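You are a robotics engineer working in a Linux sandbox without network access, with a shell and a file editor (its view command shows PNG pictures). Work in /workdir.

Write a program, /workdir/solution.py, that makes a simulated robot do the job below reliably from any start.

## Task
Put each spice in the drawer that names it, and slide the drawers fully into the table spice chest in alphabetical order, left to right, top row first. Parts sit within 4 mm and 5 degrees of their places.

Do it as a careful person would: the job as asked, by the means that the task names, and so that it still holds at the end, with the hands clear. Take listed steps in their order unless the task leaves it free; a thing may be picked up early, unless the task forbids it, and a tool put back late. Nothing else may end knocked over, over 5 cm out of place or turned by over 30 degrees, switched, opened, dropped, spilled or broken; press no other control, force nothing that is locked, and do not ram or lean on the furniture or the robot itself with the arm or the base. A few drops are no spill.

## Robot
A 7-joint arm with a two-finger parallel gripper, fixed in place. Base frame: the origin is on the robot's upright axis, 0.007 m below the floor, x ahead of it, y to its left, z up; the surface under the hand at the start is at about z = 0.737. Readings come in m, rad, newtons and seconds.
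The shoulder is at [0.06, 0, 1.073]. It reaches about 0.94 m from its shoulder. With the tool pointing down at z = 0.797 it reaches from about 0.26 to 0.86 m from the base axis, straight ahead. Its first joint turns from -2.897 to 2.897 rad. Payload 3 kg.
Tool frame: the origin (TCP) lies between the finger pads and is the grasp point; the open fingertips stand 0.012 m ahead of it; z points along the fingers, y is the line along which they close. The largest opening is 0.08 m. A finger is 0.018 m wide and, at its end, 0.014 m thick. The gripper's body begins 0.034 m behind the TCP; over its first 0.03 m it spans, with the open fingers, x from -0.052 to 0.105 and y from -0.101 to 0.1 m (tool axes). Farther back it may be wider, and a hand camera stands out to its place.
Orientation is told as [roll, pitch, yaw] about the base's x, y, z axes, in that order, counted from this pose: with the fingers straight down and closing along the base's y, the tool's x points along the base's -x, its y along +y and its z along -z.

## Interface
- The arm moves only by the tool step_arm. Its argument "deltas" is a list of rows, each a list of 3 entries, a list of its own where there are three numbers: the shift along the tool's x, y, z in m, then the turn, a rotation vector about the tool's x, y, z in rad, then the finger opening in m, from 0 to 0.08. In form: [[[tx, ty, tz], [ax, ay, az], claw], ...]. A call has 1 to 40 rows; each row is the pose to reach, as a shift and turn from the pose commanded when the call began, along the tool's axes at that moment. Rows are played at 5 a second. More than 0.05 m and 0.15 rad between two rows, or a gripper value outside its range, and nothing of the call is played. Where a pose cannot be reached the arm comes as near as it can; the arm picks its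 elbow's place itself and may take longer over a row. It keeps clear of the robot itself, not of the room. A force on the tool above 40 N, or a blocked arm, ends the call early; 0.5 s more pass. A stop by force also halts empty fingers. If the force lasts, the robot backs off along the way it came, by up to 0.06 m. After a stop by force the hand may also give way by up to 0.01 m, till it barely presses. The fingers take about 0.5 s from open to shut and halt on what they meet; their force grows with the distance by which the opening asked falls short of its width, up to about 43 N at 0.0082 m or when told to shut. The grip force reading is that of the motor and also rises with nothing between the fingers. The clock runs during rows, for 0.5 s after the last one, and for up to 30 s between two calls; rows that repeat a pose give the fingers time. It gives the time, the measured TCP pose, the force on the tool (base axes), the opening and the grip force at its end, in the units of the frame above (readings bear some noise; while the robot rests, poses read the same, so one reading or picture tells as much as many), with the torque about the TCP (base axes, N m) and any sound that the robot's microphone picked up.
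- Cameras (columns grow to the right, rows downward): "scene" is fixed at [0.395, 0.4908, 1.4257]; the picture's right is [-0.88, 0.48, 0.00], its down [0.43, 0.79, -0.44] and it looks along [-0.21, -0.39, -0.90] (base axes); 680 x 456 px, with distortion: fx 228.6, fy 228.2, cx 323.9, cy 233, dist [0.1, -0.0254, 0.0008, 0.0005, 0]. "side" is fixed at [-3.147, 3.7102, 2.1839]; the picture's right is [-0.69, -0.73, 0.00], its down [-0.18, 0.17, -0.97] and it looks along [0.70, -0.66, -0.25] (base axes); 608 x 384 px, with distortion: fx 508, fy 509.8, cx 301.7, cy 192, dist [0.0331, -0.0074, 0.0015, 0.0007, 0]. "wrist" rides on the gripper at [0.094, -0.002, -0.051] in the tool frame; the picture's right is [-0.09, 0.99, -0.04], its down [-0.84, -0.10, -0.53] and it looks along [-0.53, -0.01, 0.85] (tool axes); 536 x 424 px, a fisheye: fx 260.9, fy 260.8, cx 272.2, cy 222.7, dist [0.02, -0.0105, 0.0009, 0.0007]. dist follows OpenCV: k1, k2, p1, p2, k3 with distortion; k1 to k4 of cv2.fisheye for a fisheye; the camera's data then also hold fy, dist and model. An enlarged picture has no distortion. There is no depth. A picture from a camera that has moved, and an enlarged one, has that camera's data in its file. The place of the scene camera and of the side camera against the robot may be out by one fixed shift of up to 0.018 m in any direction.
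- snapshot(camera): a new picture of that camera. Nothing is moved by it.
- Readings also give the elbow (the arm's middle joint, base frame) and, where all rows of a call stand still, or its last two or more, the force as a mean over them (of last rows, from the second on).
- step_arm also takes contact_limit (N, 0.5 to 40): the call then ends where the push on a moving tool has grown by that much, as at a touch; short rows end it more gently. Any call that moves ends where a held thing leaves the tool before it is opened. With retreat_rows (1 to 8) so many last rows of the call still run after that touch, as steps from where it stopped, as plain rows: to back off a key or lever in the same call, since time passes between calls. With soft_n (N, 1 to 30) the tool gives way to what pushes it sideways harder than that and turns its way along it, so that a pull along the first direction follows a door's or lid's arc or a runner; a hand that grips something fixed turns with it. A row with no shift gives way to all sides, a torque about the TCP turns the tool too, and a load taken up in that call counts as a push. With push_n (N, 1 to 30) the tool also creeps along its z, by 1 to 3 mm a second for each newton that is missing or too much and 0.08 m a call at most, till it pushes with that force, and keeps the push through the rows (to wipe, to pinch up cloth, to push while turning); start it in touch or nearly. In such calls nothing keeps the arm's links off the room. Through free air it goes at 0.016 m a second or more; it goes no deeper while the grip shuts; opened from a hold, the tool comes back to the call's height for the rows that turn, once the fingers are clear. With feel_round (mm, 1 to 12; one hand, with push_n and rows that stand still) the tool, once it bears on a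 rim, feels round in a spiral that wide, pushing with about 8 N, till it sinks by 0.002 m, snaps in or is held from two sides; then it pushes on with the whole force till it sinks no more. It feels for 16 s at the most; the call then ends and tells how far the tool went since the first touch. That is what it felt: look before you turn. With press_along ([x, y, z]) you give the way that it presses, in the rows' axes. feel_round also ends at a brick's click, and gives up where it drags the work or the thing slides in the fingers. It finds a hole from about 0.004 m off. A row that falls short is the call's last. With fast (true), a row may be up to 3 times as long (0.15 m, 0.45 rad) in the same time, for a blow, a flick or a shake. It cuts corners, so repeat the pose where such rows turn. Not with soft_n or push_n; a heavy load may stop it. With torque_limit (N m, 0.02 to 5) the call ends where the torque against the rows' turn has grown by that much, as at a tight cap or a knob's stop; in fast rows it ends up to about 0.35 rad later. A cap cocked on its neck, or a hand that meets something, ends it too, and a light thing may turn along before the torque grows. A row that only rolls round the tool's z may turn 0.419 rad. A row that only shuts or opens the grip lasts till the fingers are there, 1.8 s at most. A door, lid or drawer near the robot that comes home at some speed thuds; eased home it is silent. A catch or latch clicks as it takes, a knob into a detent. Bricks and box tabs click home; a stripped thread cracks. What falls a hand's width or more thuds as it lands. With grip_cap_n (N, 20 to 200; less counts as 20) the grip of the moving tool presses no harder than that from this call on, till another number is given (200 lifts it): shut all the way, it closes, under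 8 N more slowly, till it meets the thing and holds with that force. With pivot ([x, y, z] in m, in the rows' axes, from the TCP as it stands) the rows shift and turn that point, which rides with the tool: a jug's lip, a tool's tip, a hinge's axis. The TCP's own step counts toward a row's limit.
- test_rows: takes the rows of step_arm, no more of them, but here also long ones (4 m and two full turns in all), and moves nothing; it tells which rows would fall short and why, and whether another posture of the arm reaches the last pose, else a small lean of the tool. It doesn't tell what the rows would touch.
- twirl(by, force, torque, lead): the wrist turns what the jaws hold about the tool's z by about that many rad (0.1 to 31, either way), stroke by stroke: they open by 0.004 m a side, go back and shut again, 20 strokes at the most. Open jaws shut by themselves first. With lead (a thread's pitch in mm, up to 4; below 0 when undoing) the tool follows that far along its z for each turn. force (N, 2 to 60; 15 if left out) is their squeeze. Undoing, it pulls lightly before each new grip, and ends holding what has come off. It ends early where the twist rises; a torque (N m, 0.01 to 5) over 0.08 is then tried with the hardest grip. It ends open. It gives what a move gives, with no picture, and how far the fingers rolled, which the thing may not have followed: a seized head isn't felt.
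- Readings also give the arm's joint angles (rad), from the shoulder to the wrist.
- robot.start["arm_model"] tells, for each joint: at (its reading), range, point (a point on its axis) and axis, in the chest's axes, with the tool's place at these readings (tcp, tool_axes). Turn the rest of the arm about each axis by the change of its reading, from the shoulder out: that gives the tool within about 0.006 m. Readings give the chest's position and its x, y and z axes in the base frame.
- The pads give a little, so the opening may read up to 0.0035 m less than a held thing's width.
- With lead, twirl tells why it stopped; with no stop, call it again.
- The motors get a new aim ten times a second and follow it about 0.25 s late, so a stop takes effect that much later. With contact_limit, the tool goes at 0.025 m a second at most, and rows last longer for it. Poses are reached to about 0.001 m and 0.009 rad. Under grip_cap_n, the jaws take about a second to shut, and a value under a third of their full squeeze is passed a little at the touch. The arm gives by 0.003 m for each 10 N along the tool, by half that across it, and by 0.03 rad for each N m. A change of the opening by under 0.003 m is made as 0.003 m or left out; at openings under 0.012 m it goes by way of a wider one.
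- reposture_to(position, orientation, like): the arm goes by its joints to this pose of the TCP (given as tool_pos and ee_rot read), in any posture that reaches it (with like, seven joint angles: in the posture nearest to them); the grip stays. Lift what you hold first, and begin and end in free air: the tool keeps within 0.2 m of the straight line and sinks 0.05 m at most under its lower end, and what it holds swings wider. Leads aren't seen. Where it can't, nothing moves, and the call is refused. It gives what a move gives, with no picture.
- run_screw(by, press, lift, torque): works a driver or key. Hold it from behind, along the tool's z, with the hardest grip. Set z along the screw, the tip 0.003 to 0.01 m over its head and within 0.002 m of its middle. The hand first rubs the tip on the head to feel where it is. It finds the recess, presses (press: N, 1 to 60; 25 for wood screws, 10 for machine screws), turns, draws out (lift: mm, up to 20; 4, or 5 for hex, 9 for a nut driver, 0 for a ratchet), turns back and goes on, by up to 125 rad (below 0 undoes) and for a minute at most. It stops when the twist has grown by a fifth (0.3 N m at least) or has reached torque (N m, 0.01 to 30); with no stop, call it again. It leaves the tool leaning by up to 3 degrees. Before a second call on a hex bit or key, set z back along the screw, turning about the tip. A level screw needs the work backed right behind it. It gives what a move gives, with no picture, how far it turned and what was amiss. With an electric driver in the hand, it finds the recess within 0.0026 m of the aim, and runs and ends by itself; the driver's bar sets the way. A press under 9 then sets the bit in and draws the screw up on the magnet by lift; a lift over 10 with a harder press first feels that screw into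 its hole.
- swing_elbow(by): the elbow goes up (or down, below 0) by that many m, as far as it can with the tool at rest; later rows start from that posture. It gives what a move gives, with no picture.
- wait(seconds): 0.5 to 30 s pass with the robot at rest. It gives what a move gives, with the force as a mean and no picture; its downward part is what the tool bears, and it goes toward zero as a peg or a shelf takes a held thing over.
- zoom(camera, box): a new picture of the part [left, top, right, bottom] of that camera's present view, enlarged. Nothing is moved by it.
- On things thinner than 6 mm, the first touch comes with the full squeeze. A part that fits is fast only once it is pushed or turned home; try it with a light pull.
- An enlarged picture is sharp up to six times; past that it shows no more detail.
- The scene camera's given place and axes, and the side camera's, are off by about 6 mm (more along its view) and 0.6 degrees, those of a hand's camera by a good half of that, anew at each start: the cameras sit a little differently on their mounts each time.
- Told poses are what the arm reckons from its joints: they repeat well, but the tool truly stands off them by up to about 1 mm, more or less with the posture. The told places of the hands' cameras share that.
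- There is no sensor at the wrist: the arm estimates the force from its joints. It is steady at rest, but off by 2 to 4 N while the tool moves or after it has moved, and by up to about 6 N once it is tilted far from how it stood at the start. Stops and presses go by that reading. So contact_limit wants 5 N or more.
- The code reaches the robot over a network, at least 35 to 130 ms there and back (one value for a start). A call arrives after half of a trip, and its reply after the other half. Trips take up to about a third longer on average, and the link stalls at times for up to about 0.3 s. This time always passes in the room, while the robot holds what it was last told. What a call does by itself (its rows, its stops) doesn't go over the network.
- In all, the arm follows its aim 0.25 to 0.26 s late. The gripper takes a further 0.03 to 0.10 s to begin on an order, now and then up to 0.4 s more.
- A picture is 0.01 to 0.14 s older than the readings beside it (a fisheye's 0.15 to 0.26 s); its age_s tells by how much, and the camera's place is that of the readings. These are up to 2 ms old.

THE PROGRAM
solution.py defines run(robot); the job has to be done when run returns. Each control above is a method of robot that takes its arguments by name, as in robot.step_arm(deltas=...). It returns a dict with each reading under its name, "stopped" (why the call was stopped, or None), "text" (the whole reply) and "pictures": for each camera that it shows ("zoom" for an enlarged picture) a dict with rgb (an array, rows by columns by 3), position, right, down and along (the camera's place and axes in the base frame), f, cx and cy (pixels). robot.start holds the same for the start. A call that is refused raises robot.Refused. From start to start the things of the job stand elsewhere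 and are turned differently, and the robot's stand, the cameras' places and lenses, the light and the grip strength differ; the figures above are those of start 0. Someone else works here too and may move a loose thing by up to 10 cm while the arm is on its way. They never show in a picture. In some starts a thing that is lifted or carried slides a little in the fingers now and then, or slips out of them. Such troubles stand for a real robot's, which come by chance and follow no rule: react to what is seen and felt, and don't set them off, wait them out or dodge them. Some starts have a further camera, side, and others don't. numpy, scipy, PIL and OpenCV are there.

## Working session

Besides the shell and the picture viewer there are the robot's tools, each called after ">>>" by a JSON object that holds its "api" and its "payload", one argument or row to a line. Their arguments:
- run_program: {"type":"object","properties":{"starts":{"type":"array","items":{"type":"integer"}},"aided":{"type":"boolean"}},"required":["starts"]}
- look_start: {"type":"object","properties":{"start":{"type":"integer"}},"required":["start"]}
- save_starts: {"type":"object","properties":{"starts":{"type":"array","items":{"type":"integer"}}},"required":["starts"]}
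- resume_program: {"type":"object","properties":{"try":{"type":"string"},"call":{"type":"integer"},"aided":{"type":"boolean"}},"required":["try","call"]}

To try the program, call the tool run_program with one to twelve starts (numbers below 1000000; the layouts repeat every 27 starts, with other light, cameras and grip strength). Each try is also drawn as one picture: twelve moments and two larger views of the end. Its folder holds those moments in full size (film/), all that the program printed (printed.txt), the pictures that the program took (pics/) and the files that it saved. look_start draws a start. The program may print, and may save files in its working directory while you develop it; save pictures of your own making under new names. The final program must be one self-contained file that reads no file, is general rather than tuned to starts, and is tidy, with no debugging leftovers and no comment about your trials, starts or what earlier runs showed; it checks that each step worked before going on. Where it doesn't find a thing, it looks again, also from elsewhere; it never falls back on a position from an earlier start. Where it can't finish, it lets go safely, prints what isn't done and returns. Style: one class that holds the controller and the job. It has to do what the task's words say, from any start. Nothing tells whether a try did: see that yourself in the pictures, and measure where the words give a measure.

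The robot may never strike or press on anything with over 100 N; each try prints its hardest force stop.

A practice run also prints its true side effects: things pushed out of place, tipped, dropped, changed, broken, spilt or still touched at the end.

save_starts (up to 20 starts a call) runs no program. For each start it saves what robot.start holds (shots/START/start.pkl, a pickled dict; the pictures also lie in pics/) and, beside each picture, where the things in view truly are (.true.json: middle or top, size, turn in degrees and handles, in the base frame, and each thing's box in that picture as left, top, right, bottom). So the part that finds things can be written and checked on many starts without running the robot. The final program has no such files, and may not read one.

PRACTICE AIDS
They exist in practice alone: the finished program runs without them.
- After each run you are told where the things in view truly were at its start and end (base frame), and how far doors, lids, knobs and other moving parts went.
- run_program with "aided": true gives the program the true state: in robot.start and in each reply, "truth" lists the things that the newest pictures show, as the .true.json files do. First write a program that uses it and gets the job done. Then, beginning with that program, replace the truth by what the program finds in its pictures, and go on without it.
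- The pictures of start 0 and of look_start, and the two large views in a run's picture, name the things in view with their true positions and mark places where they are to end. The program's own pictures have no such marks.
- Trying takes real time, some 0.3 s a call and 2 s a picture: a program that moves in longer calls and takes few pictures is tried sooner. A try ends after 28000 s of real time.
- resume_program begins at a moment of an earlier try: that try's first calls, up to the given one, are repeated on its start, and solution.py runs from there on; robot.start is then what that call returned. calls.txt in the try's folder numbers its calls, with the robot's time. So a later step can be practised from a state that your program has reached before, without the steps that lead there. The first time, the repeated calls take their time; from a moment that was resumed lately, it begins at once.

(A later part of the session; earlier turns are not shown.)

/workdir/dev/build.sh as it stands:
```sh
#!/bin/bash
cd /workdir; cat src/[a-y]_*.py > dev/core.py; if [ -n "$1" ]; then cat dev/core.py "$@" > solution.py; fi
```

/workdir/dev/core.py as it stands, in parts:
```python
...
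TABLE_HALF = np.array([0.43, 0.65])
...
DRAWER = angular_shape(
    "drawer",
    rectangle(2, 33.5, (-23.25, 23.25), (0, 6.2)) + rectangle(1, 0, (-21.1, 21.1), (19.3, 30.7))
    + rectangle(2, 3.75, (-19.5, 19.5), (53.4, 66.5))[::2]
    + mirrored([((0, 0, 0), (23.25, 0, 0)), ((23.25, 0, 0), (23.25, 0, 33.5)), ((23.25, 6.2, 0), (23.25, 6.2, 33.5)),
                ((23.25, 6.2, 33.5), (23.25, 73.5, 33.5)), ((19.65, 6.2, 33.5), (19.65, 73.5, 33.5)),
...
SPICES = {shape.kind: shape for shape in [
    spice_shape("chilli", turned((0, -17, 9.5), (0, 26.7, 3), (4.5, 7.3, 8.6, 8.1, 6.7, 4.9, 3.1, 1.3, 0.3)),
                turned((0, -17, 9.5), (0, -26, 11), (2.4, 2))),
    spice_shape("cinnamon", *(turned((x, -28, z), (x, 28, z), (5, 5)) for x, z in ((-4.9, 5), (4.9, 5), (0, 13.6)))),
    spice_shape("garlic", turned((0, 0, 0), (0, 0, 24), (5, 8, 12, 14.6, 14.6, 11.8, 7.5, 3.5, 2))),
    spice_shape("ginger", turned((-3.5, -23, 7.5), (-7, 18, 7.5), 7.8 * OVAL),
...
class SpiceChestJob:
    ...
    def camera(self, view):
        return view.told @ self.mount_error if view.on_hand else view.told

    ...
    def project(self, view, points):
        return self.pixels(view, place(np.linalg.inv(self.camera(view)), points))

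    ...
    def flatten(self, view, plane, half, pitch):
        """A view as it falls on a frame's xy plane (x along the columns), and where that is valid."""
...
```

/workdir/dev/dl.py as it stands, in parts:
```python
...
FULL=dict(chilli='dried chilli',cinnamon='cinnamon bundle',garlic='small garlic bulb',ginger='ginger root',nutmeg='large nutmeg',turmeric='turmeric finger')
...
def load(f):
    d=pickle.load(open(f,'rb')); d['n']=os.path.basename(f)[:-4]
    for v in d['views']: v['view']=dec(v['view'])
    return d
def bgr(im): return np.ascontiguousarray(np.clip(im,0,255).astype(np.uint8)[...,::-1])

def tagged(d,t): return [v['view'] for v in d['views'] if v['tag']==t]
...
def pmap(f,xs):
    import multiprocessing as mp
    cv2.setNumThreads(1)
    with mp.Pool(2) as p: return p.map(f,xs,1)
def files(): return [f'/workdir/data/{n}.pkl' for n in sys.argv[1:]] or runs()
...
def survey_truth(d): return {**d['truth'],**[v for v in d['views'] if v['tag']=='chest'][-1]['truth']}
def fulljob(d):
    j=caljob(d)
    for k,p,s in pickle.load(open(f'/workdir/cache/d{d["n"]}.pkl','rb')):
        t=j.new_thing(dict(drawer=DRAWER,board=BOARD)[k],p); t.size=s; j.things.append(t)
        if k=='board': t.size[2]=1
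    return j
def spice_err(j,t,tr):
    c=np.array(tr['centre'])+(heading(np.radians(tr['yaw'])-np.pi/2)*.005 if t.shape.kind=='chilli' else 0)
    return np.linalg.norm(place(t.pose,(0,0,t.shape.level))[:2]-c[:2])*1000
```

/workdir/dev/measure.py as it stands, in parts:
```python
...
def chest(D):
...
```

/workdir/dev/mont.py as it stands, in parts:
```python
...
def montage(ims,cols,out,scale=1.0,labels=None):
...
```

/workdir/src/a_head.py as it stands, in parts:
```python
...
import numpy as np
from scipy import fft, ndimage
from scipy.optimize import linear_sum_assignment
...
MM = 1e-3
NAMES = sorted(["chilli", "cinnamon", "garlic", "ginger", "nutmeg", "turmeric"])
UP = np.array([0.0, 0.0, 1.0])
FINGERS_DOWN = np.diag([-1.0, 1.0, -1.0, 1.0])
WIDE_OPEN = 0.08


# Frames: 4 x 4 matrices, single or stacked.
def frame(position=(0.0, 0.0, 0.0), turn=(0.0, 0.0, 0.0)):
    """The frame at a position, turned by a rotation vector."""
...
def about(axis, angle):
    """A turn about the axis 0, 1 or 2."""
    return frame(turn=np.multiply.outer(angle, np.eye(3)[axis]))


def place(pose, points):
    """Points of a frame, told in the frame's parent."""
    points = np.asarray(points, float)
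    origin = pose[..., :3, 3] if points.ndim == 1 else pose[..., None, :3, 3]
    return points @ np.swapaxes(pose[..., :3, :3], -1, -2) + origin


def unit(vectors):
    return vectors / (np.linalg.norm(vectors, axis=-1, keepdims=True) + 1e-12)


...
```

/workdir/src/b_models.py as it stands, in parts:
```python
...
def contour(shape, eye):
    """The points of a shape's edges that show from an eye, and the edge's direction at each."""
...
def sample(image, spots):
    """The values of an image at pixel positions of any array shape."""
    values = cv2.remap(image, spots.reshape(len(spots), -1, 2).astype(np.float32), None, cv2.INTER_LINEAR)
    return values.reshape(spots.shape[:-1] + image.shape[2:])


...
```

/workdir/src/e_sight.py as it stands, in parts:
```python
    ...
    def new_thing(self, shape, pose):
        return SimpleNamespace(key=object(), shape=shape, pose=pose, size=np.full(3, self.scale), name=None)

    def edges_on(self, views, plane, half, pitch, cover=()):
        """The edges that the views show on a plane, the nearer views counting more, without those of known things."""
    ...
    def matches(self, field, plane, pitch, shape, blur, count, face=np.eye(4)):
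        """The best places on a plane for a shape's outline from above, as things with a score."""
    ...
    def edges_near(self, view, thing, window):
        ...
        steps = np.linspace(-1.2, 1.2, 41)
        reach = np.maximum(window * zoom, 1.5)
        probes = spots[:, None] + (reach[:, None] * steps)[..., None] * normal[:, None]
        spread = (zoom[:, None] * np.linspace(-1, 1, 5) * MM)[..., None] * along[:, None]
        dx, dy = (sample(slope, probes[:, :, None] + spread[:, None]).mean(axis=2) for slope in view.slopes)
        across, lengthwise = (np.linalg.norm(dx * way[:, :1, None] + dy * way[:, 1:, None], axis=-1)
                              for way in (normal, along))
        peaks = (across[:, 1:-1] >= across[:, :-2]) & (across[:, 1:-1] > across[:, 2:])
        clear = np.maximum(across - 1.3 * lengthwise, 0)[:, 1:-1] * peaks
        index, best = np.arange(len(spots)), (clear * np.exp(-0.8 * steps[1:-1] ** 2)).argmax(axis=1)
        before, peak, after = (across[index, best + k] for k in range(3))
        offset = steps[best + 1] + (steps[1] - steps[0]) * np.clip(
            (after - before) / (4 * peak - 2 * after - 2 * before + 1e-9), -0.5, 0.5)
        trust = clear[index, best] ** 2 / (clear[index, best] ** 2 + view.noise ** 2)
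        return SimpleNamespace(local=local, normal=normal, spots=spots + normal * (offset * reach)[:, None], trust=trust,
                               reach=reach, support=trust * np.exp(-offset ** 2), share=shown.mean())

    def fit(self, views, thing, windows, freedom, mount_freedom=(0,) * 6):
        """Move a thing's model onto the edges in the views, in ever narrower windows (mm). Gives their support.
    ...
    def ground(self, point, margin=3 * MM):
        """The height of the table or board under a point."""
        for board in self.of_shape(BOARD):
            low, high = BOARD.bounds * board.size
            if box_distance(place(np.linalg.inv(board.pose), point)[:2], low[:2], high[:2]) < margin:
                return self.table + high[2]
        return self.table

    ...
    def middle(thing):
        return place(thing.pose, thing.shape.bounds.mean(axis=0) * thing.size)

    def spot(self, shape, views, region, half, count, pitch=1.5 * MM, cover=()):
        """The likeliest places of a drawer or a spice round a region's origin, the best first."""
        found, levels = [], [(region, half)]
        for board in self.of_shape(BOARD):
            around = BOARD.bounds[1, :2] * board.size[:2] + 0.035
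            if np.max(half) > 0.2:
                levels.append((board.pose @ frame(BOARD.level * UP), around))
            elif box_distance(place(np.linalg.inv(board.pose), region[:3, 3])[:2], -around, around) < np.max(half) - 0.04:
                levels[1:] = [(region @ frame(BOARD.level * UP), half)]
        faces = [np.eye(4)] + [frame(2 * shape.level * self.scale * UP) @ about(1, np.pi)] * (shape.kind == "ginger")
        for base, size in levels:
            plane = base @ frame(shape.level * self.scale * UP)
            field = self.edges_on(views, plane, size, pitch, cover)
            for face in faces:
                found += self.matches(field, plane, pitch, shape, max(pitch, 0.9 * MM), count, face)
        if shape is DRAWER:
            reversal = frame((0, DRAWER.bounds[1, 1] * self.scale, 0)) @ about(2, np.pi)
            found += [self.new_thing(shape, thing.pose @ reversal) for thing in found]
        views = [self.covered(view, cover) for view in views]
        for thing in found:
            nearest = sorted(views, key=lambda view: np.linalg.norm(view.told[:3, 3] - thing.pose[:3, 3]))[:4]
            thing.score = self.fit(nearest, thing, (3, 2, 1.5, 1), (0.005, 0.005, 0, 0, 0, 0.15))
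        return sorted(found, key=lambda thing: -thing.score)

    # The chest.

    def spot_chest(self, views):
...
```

View /workdir/view/a.png

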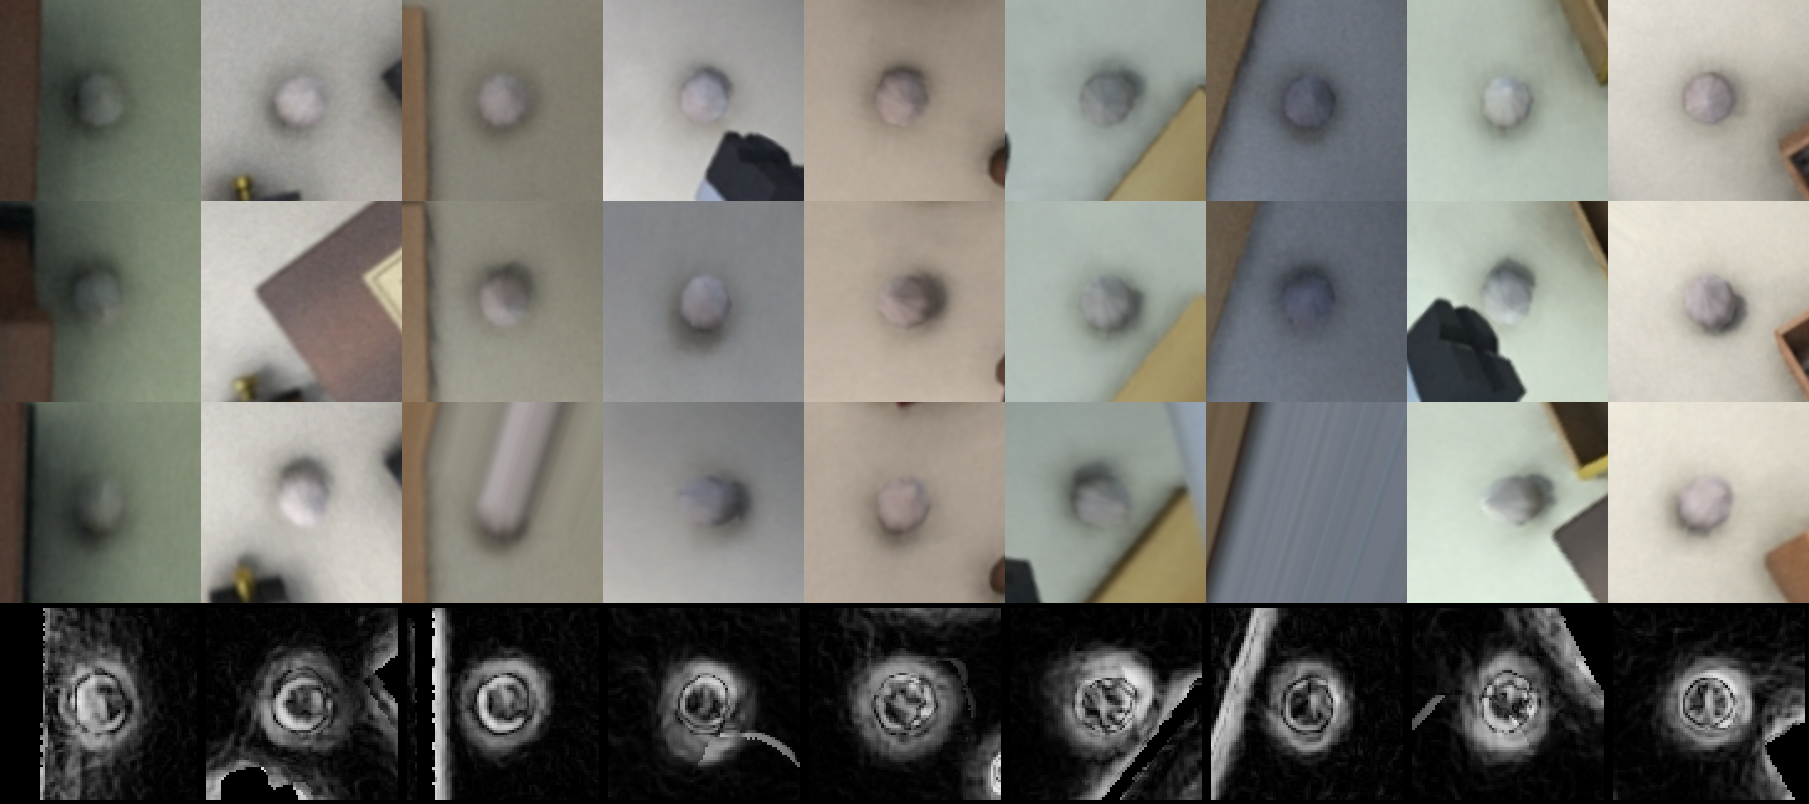

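```bash
cd /workdir && python3 - <<'E'
p='/workdir/src/e_sight.py'; s=open(p).read()
s=s.replace('''    # The chest.
''','''    def blobs(self, views, region, half):
        """Places where edges close round something small that is not known yet, the clearest first."""
        pitch, plane = 2 * MM, region @ frame(0.011 * UP)
        field = self.edges_on(views, plane, half, pitch, self.things)
        offsets = (np.arange(-12, 13) + 1j * np.arange(-12, 13)[:, None]) * pitch
        ring = (abs(offsets) > 5 * MM) & (abs(offsets) < 24 * MM)
        score = signal.fftconvolve(field, ring * np.exp(-2j * np.angle(offsets)) / ring.sum(), "same").real
        spread = ndimage.gaussian_filter(abs(field), 6) - abs(ndimage.gaussian_filter(field, 6))
        score = ndimage.gaussian_filter(np.minimum(score, spread), 1.5)
        rows, columns = np.nonzero((score == ndimage.maximum_filter(score, 25)) & (score > 0.06))
        order = np.argsort(-score[rows, columns])
        spots = np.stack([columns - score.shape[1] // 2, rows - len(score) // 2, 0 * rows], axis=1)[order] * pitch
        self.blob_scores = score[rows, columns][order]
        return list(place(plane, spots))

    # The chest.
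''')
open(p,'w').write(s)
E
sed -i 's/from scipy import fft, ndimage/from scipy import fft, ndimage, signal/' src/a_head.py
cat > dev/t_blob.py <<'E'
from dl import *
def one(f):
    d=load(f); j=fulljob(d); V=tagged(d,'survey'); T=survey_truth(d)
    B=np.array(j.blobs(V,j.table_pose,TABLE_HALF-.03)); C=np.array([T[FULL[k]]['centre'] for k in NAMES]); D=np.linalg.norm(B[:,None,:2]-C[:,:2],axis=2)*1000
    return f"{d['n']} rank {D.argmin(0)} err {D.min(0).round().astype(int)} min {j.blob_scores[D.argmin(0)].min():.2f} false {j.blob_scores[D.min(1)>30][:3].round(2)} n {len(B)}"
print('\n'.join(pmap(one,files())))
E
dev/build.sh; time python3 dev/t_blob.py
cat > dev/t_class.py <<'E'
from dl import *
def one(f):
    d=load(f); j=fulljob(d); S=np.zeros((6,6)); E=np.zeros((6,6))*np.nan
    for a,k in enumerate(NAMES):
        for tag in ('top:','hover:'):
            v=[v for v in d['views'] if v['tag']==tag+FULL[k]]
            if not v: continue
            v=v[0]; t=v['truth'][FULL[k]]; R=frame((t['centre'][0]+.004,t['centre'][1]-.004,j.table))
            for b,kk in enumerate(NAMES):
                if tag=='hover:' and a!=b: continue
                m=j.spot(SPICES[kk],[v['view']],R,.05,1,.8*MM,j.things)[0]
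                if tag=='top:': S[a,b]=m.score
                if a==b: E[a,(tag=='hover:')*3:][:3]=m.score,spice_err(j,m,t),(j.middle(m)[2]-t['centre'][2])*1000
    return S,E
R=pmap(one,files()); S=np.array([r[0] for r in R]); E=np.array([r[1] for r in R]); pickle.dump((S,E),open('cache/class.pkl','wb'))
print(S.min(0).round(2)); print(S.max(0).round(2))
for q in (0,10,50,90,100): print(q); print(np.nanpercentile(E,q,axis=0).round(2).T)
E
time python3 dev/t_class.py
```

```text
0 rank [4 3 1 5 0 6] err [13 19  1  6  2 13] min 0.17 false [0.13 0.09 0.09] n 19
1 rank [3 2 1 5 0 6] err [10 13  2  5  1 11] min 0.15 false [0.11 0.11 0.08] n 14
2 rank [3 4 1 2 0 6] err [15 18  4  6  1 10] min 0.17 false [0.16 0.14 0.13] n 46
3 rank [6 4 1 2 0 5] err [11 19  2  3  1 14] min 0.22 false [0.15 0.14 0.12] n 36
4 rank [6 2 4 3 0 5] err [14 17  5  4  1 10] min 0.16 false [0.14 0.12 0.12] n 21
5 rank [5 4 0 2 1 6] err [ 7 15  2 11  2 16] min 0.15 false [0.12 0.07 0.06] n 11
6 rank [4 5 0 2 1 3] err [14 21  1  5  1 14] min 0.18 false [0.15 0.11 0.11] n 20
7 rank [6 4 1 2 0 5] err [ 1 19  1  3  1 13] min 0.15 false [0.13 0.08 0.08] n 20
8 rank [6 3 2 1 0 4] err [ 2 19  2 11  2 11] min 0.16 false [0.14 0.12 0.11] n 36
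9 rank [5 2 1 3 0 4] err [12 22  5 10  1 11] min 0.13 false [0.1  0.09 0.09] n 15
10 rank [5 3 2 1 0 6] err [16 19  3  8  1 12] min 0.18 false [0.13 0.11 0.09] n 24
11 rank [5 4 2 3 0 6] err [15 17  3  3  3 14] min 0.18 false [0.12 0.11 0.11] n 29
12 rank [4 1 5 3 0 7] err [13 18  1  5  2 11] min 0.15 false [0.14 0.13 0.12] n 31
13 rank [4 3 1 2 0 6] err [14 15  2  6  1 12] min 0.14 false [0.16 0.13 0.13] n 28
14 rank [4 3 1 6 0 5] err [14 17  2 16  2 11] min 0.15 false [0.1  0.08 0.08] n 20
15 rank [4 2 0 3 1 5] err [11 19  2  2  1 14] min 0.16 false [0.12 0.11 0.1 ] n 25
16 rank [5 2 1 3 0 4] err [ 7 21  1  9  1 14] min 0.10 false [0.09 0.09 0.06] n 9
17 rank [3 1 4 2 0 5] err [13 21  4  2  1 13] min 0.17 false [0.1 0.1 0.1] n 22
18 rank [5 3 1 2 0 6] err [14 19  2  4  4 11] min 0.15 false [0.09 0.08 0.07] n 19
19 rank [5 1 3 4 0 6] err [12 19  2  7  2 12] min 0.21 false [0.11 0.11 0.1 ] n 24
20 rank [4 6 1 3 0 5] err [11 17  3  7  1 12] min 0.18 false [0.13 0.11 0.1 ] n 33
21 rank [5 3 1 2 0 6] err [ 9 19  2  5  3 12] min 0.19 false [0.12 0.12 0.11] n 29
22 rank [5 2 1 4 0 6] err [11 18  5  6  1 14] min 0.22 false [0.14 0.13 0.13] n 28
23 rank [3 5 1 2 0 6] err [12 19  4  9  3 11] min 0.14 false [0.09 0.09 0.08] n 23
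24 rank [10  3  1  2  0  5] err [10 18  3  5  3 11] min 0.09 false [0.18 0.18 0.17] n 16
25 rank [5 2 3 0 1 4] err [11 16  2  6  2 13] min 0.14 false [0.12 0.09 0.09] n 22
26 rank [4 3 0 1 2 5] err [11 19  1  1  1 11] min 0.19 false [0.17 0.14 0.13] n 30
27 rank [7 2 1 4 0 5] err [13 19  2  3  2 13] min 0.15 false [0.18 0.12 0.11] n 23
28 rank [5 2 1 4 0 6] err [ 8 16  2  5  1 13] min 0.16 false [0.14 0.12 0.11] n 20
29 rank [5 4 1 2 0 6] err [12 16  4  3  1 11] min 0.17 false [0.11 0.11 0.09] n 25
30 rank [5 4 1 2 0 6] err [11 17  2  5  2 13] min 0.19 false [0.11 0.11 0.09] n 24
31 rank [5 3 4 2 0 8] err [14 16  8  5  2 11] min 0.13 false [0.14 0.12 0.12] n 22
32 rank [5 3 0 2 1 6] err [ 8 16  2  6  4 14] min 0.19 false [0.13 0.12 0.11] n 32
33 rank [3 5 1 2 0 4] err [16 21  2  4  2 13] min 0.22 false [0.17 0.14 0.12] n 34
34 rank [6 3 1 2 0 5] err [ 6 17  1 10  1 13] min 0.17 false [0.15 0.11 0.1 ] n 27
35 rank [6 3 2 1 0 4] err [ 1 16  5  8  1 11] min 0.14 false [0.15 0.14 0.11] n 31
[[0.61 0.31 0.22 0.31 0.38 0.46]
 [0.33 0.7  0.42 0.28 0.29 0.43]
 [0.17 0.2  0.59 0.23 0.37 0.14]
 [0.31 0.26 0.29 0.63 0.36 0.4 ]
 [0.2  0.27 0.33 0.19 0.63 0.2 ]
 [0.35 0.32 0.2  0.35 0.4  0.81]]
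[[0.89 0.48 0.57 0.44 0.73 0.65]
 [0.52 0.94 0.57 0.42 0.58 0.7 ]
 [0.43 0.62 0.84 0.39 0.66 0.68]
 [0.55 0.45 0.44 0.82 0.56 0.67]
 [0.41 0.5  0.74 0.36 0.95 0.49]
 [0.56 0.54 0.41 0.45 0.59 0.89]]
0
[[ 0.61  0.7   0.59  0.63  0.63  0.81]
 [ 0.29  0.18  0.27  0.19  0.24  0.16]
 [-8.2  -0.63 -9.63 -0.66 -0.93 -0.39]
 [ 0.35  0.38  0.34  0.44  0.33  0.34]
 [ 0.29  0.3   0.1   0.21  0.19  0.04]
 [-9.07 -9.23 -2.08 -0.66 -0.93 -0.39]]
10
[[ 0.75  0.76  0.66  0.67  0.9   0.84]
 [ 0.52  0.5   0.68  0.28  0.27  0.23]
 [ 0.53 -0.42 -1.02 -0.38 -0.12 -0.19]
 [ 0.51  0.49  0.42  0.48  0.71  0.8 ]
 [ 0.58  0.44  0.29  0.4   0.26  0.47]
 [-8.06 -0.46 -0.92 -0.41 -0.15 -0.19]]
50
[[ 0.8   0.83  0.74  0.73  0.94  0.86]
 [ 0.98  1.1   1.33  0.8   0.58  0.64]
 [ 1.61  0.41 -0.41  0.15  0.48  0.4 ]
 [ 0.7   0.82  0.65  0.59  0.88  0.85]
 [ 1.29  1.31  0.94  1.22  0.62  0.83]
 [ 1.58  0.39 -0.47  0.15  0.48  0.4 ]]
90
[[ 0.84  0.89  0.78  0.78  0.95  0.88]
 [ 1.7   1.61  1.92  1.48  0.95  0.98]
 [ 2.55  3.42  1.24  0.81  1.05  0.93]
 [ 0.8   0.88  0.75  0.67  0.93  0.89]
 [10.26 11.83  9.1   5.85  3.02  2.42]
 [ 2.48  3.42  0.4   0.85  1.03  0.93]]
100
[[ 0.89  0.94  0.84  0.82  0.95  0.89]
 [ 2.53  2.35  2.82  1.74  1.46  1.47]
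 [ 3.64  9.67  9.57  0.91  1.19  0.99]
 [ 0.91  0.91  0.85  0.8   0.94  0.9 ]
 [13.2  18.82 14.7  21.5  13.27 14.07]
 [ 3.64  9.67  6.43  9.18  1.19  0.99]]
real	0m20.217s
user	0m35.873s
sys	0m3.050s

real	1m19.107s
user	2m31.210s
sys	0m4.806s
```

```bash
cd /workdir && python3 - <<'E'
p='/workdir/src/e_sight.py'; s=open(p).read()
s=s.replace("clear = np.maximum(across - 1.3 * lengthwise, 0)[:, 1:-1] * peaks","clear = np.maximum(across - 1.3 * lengthwise - across.min(axis=1)[:, None], 0)[:, 1:-1] * peaks")
a=s.index("    def spot(self"); b=s.index("    def blobs")
s=s[:a]+'''    def spot(self, shape, views, region, half, count=1, pitch=0.8 * MM, cover=()):
        """The likeliest places of a shape that stands on a region's plane, the best first."""
        plane = region @ frame(shape.level * self.scale * UP)
        field = self.edges_on(views, plane, half, pitch, cover)
        found = self.matches(field, plane, pitch, shape, max(pitch, MM), count)
        if shape.kind == "ginger":
            turned_over = frame(shape.bounds[1, 2] * self.scale * UP) @ about(1, np.pi)
            found += self.matches(field, plane, pitch, shape, max(pitch, MM), count, turned_over)
        if shape is DRAWER:
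            reversal = frame((0, DRAWER.bounds[1, 1] * self.scale, 0)) @ about(2, np.pi)
            found += [self.new_thing(shape, thing.pose @ reversal) for thing in found]
        for thing in found:
            nearest = sorted(views, key=lambda view: np.linalg.norm(view.told[:3, 3] - thing.pose[:3, 3]))[:4]
            thing.score = self.fit(nearest, thing, (3, 2, 1.5, 1, 1), ON_PLANE)
        return sorted(found, key=lambda thing: -thing.score)

    def tint(self, view, thing):
        """A spice's redness and blueness against the table's, and its brightness against what is round it."""
        rim = contour(thing.shape, place(np.linalg.inv(thing.pose), self.camera(view)[:3, 3]))[0] * thing.size
        core = thing.shape.parts[0].mean(axis=0) * thing.size
        inner, outer = (np.log(np.median(sample(view.rgb, self.project(view, place(thing.pose, points))), axis=0) + 8.0)
                        for points in (core + 0.55 * (rim - core), rim + 0.012 * unit(rim - core)))
        return np.r_[(inner - self.white)[::2] - (inner - self.white)[1], (inner - outer).mean()]

'''+s[b:]
open(p,'w').write(s)
p='/workdir/src/a_head.py'; s=open(p).read()
s=s.replace("WIDE_OPEN = 0.08\n","WIDE_OPEN = 0.08\nON_PLANE = (0.005, 0.005, 0, 0, 0, 0.15)\n")
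open(p,'w').write(s)
E
cat > dev/t_class.py <<'E'
from dl import *
def one(f):
    d=load(f); j=fulljob(d); S=np.zeros((6,6)); E=np.zeros((6,6))*np.nan; C=np.zeros((6,6,3)); bad=[]
    j.white=np.log(np.median(np.vstack([im[ok] for im,ok in (j.flatten(v,j.table_pose,TABLE_HALF-.1,.02) for v in tagged(d,'survey'))]),0)+8)
    for a,k in enumerate(NAMES):
        for tag in ('top:','hover:'):
            v=[v for v in d['views'] if v['tag']==tag+FULL[k]]
            if not v: continue
            v=v[0]; t=v['truth'][FULL[k]]; R=frame((t['centre'][0]+.004,t['centre'][1]-.004,j.ground(np.array(t['centre']))))
            for b,kk in enumerate(NAMES):
                if tag=='hover:' and a!=b: continue
                m=j.spot(SPICES[kk],[v['view']],R,.05,1,.8*MM,j.things)[0]
                if tag=='top:': S[a,b]=m.score; C[a,b]=j.tint(v['view'],m)
                if a==b:
                    E[a,(tag=='hover:')*3:][:3]=e=m.score,spice_err(j,m,t),(j.middle(m)[2]-t['centre'][2])*1000
                    if e[0]<.4 or e[1]>4 or abs(e[2])>4:
                        im=bgr(v['view'].rgb); im[v['view'].free==0]//=2
                        for u in j.project(v['view'],place(m.pose,contour(m.shape,place(np.linalg.inv(m.pose),j.camera(v['view'])[:3,3]))[0]*m.size)): cv2.circle(im,tuple(u.astype(int).tolist()),2,(0,255,0),-1)
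                        bad.append((im,f'{d["n"]} {tag} {e[0]:.2f} {e[1]:.0f} {e[2]:.0f}'))
    return S,E,C,bad
R=pmap(one,files()); S,E,C=(np.array([r[k] for r in R]) for k in range(3)); pickle.dump((S,E,C),open('cache/class.pkl','wb'))
print(S.min(0).diagonal().round(2)); print(S.max(0).round(2)); D=C[:,range(6),range(6)]; print(np.hstack([D.mean(0),D.std(0),D.min(0),D.max(0)]).round(2))
for q in (10,90): print(q); print(np.nanpercentile(E,q,axis=0).round(2).T)
B=sum([r[3] for r in R],[]); print(len(B)); montage([b[0] for b in B[:32]],8,'view/a.png',.42,[b[1] for b in B])
E
dev/build.sh; time python3 dev/t_class.py
```

```text
[0.47 0.69 0.48 0.59 0.58 0.78]
[[0.83 0.43 0.52 0.38 0.89 0.48]
 [0.45 0.94 0.48 0.36 0.48 0.65]
 [0.34 0.55 0.78 0.31 0.66 0.53]
 [0.48 0.32 0.36 0.79 0.53 0.62]
 [0.35 0.43 0.55 0.24 0.95 0.3 ]
 [0.45 0.45 0.28 0.4  0.51 0.88]]
[[ 0.83  0.12 -0.53  0.14  0.15  0.12  0.52 -0.23 -0.73  1.13  0.36 -0.3 ]
 [ 0.39 -0.14 -0.82  0.06  0.1   0.14  0.2  -0.35 -1.08  0.56  0.01 -0.52]
 [ 0.    0.07  0.06  0.05  0.04  0.15 -0.09 -0.02 -0.17  0.13  0.16  0.37]
 [ 0.14 -0.22 -0.36  0.05  0.06  0.13  0.03 -0.42 -0.51  0.29 -0.1   0.07]
 [ 0.21 -0.14 -0.8   0.06  0.06  0.17  0.06 -0.26 -1.13  0.37 -0.   -0.24]
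 [ 0.42 -0.67 -0.62  0.08  0.15  0.1   0.28 -1.09 -0.79  0.64 -0.38 -0.35]]
10
[[ 0.72  0.73  0.56  0.62  0.9   0.82]
 [ 0.51  0.58  0.72  0.31  0.29  0.21]
 [ 0.72 -0.61 -0.95 -0.38 -0.12 -0.19]
 [ 0.33  0.43  0.27  0.39  0.45  0.77]
 [ 0.53  0.4   0.3   0.46  0.3   0.47]
 [ 0.72 -0.61 -0.97 -0.38 -0.15 -0.19]]
90
[[ 0.81  0.88  0.75  0.73  0.95  0.87]
 [ 1.76  1.85  1.92  1.56  0.94  0.98]
 [ 2.55  0.67  0.38  0.81  1.05  0.93]
 [ 0.76  0.87  0.76  0.65  0.93  0.88]
 [ 9.03 11.89  8.99  4.36  4.27  2.4 ]
 [ 2.55  0.67  0.39  0.85  1.03  0.93]]
52
real	0m55.479s
user	1m44.970s
sys	0m3.032s
```

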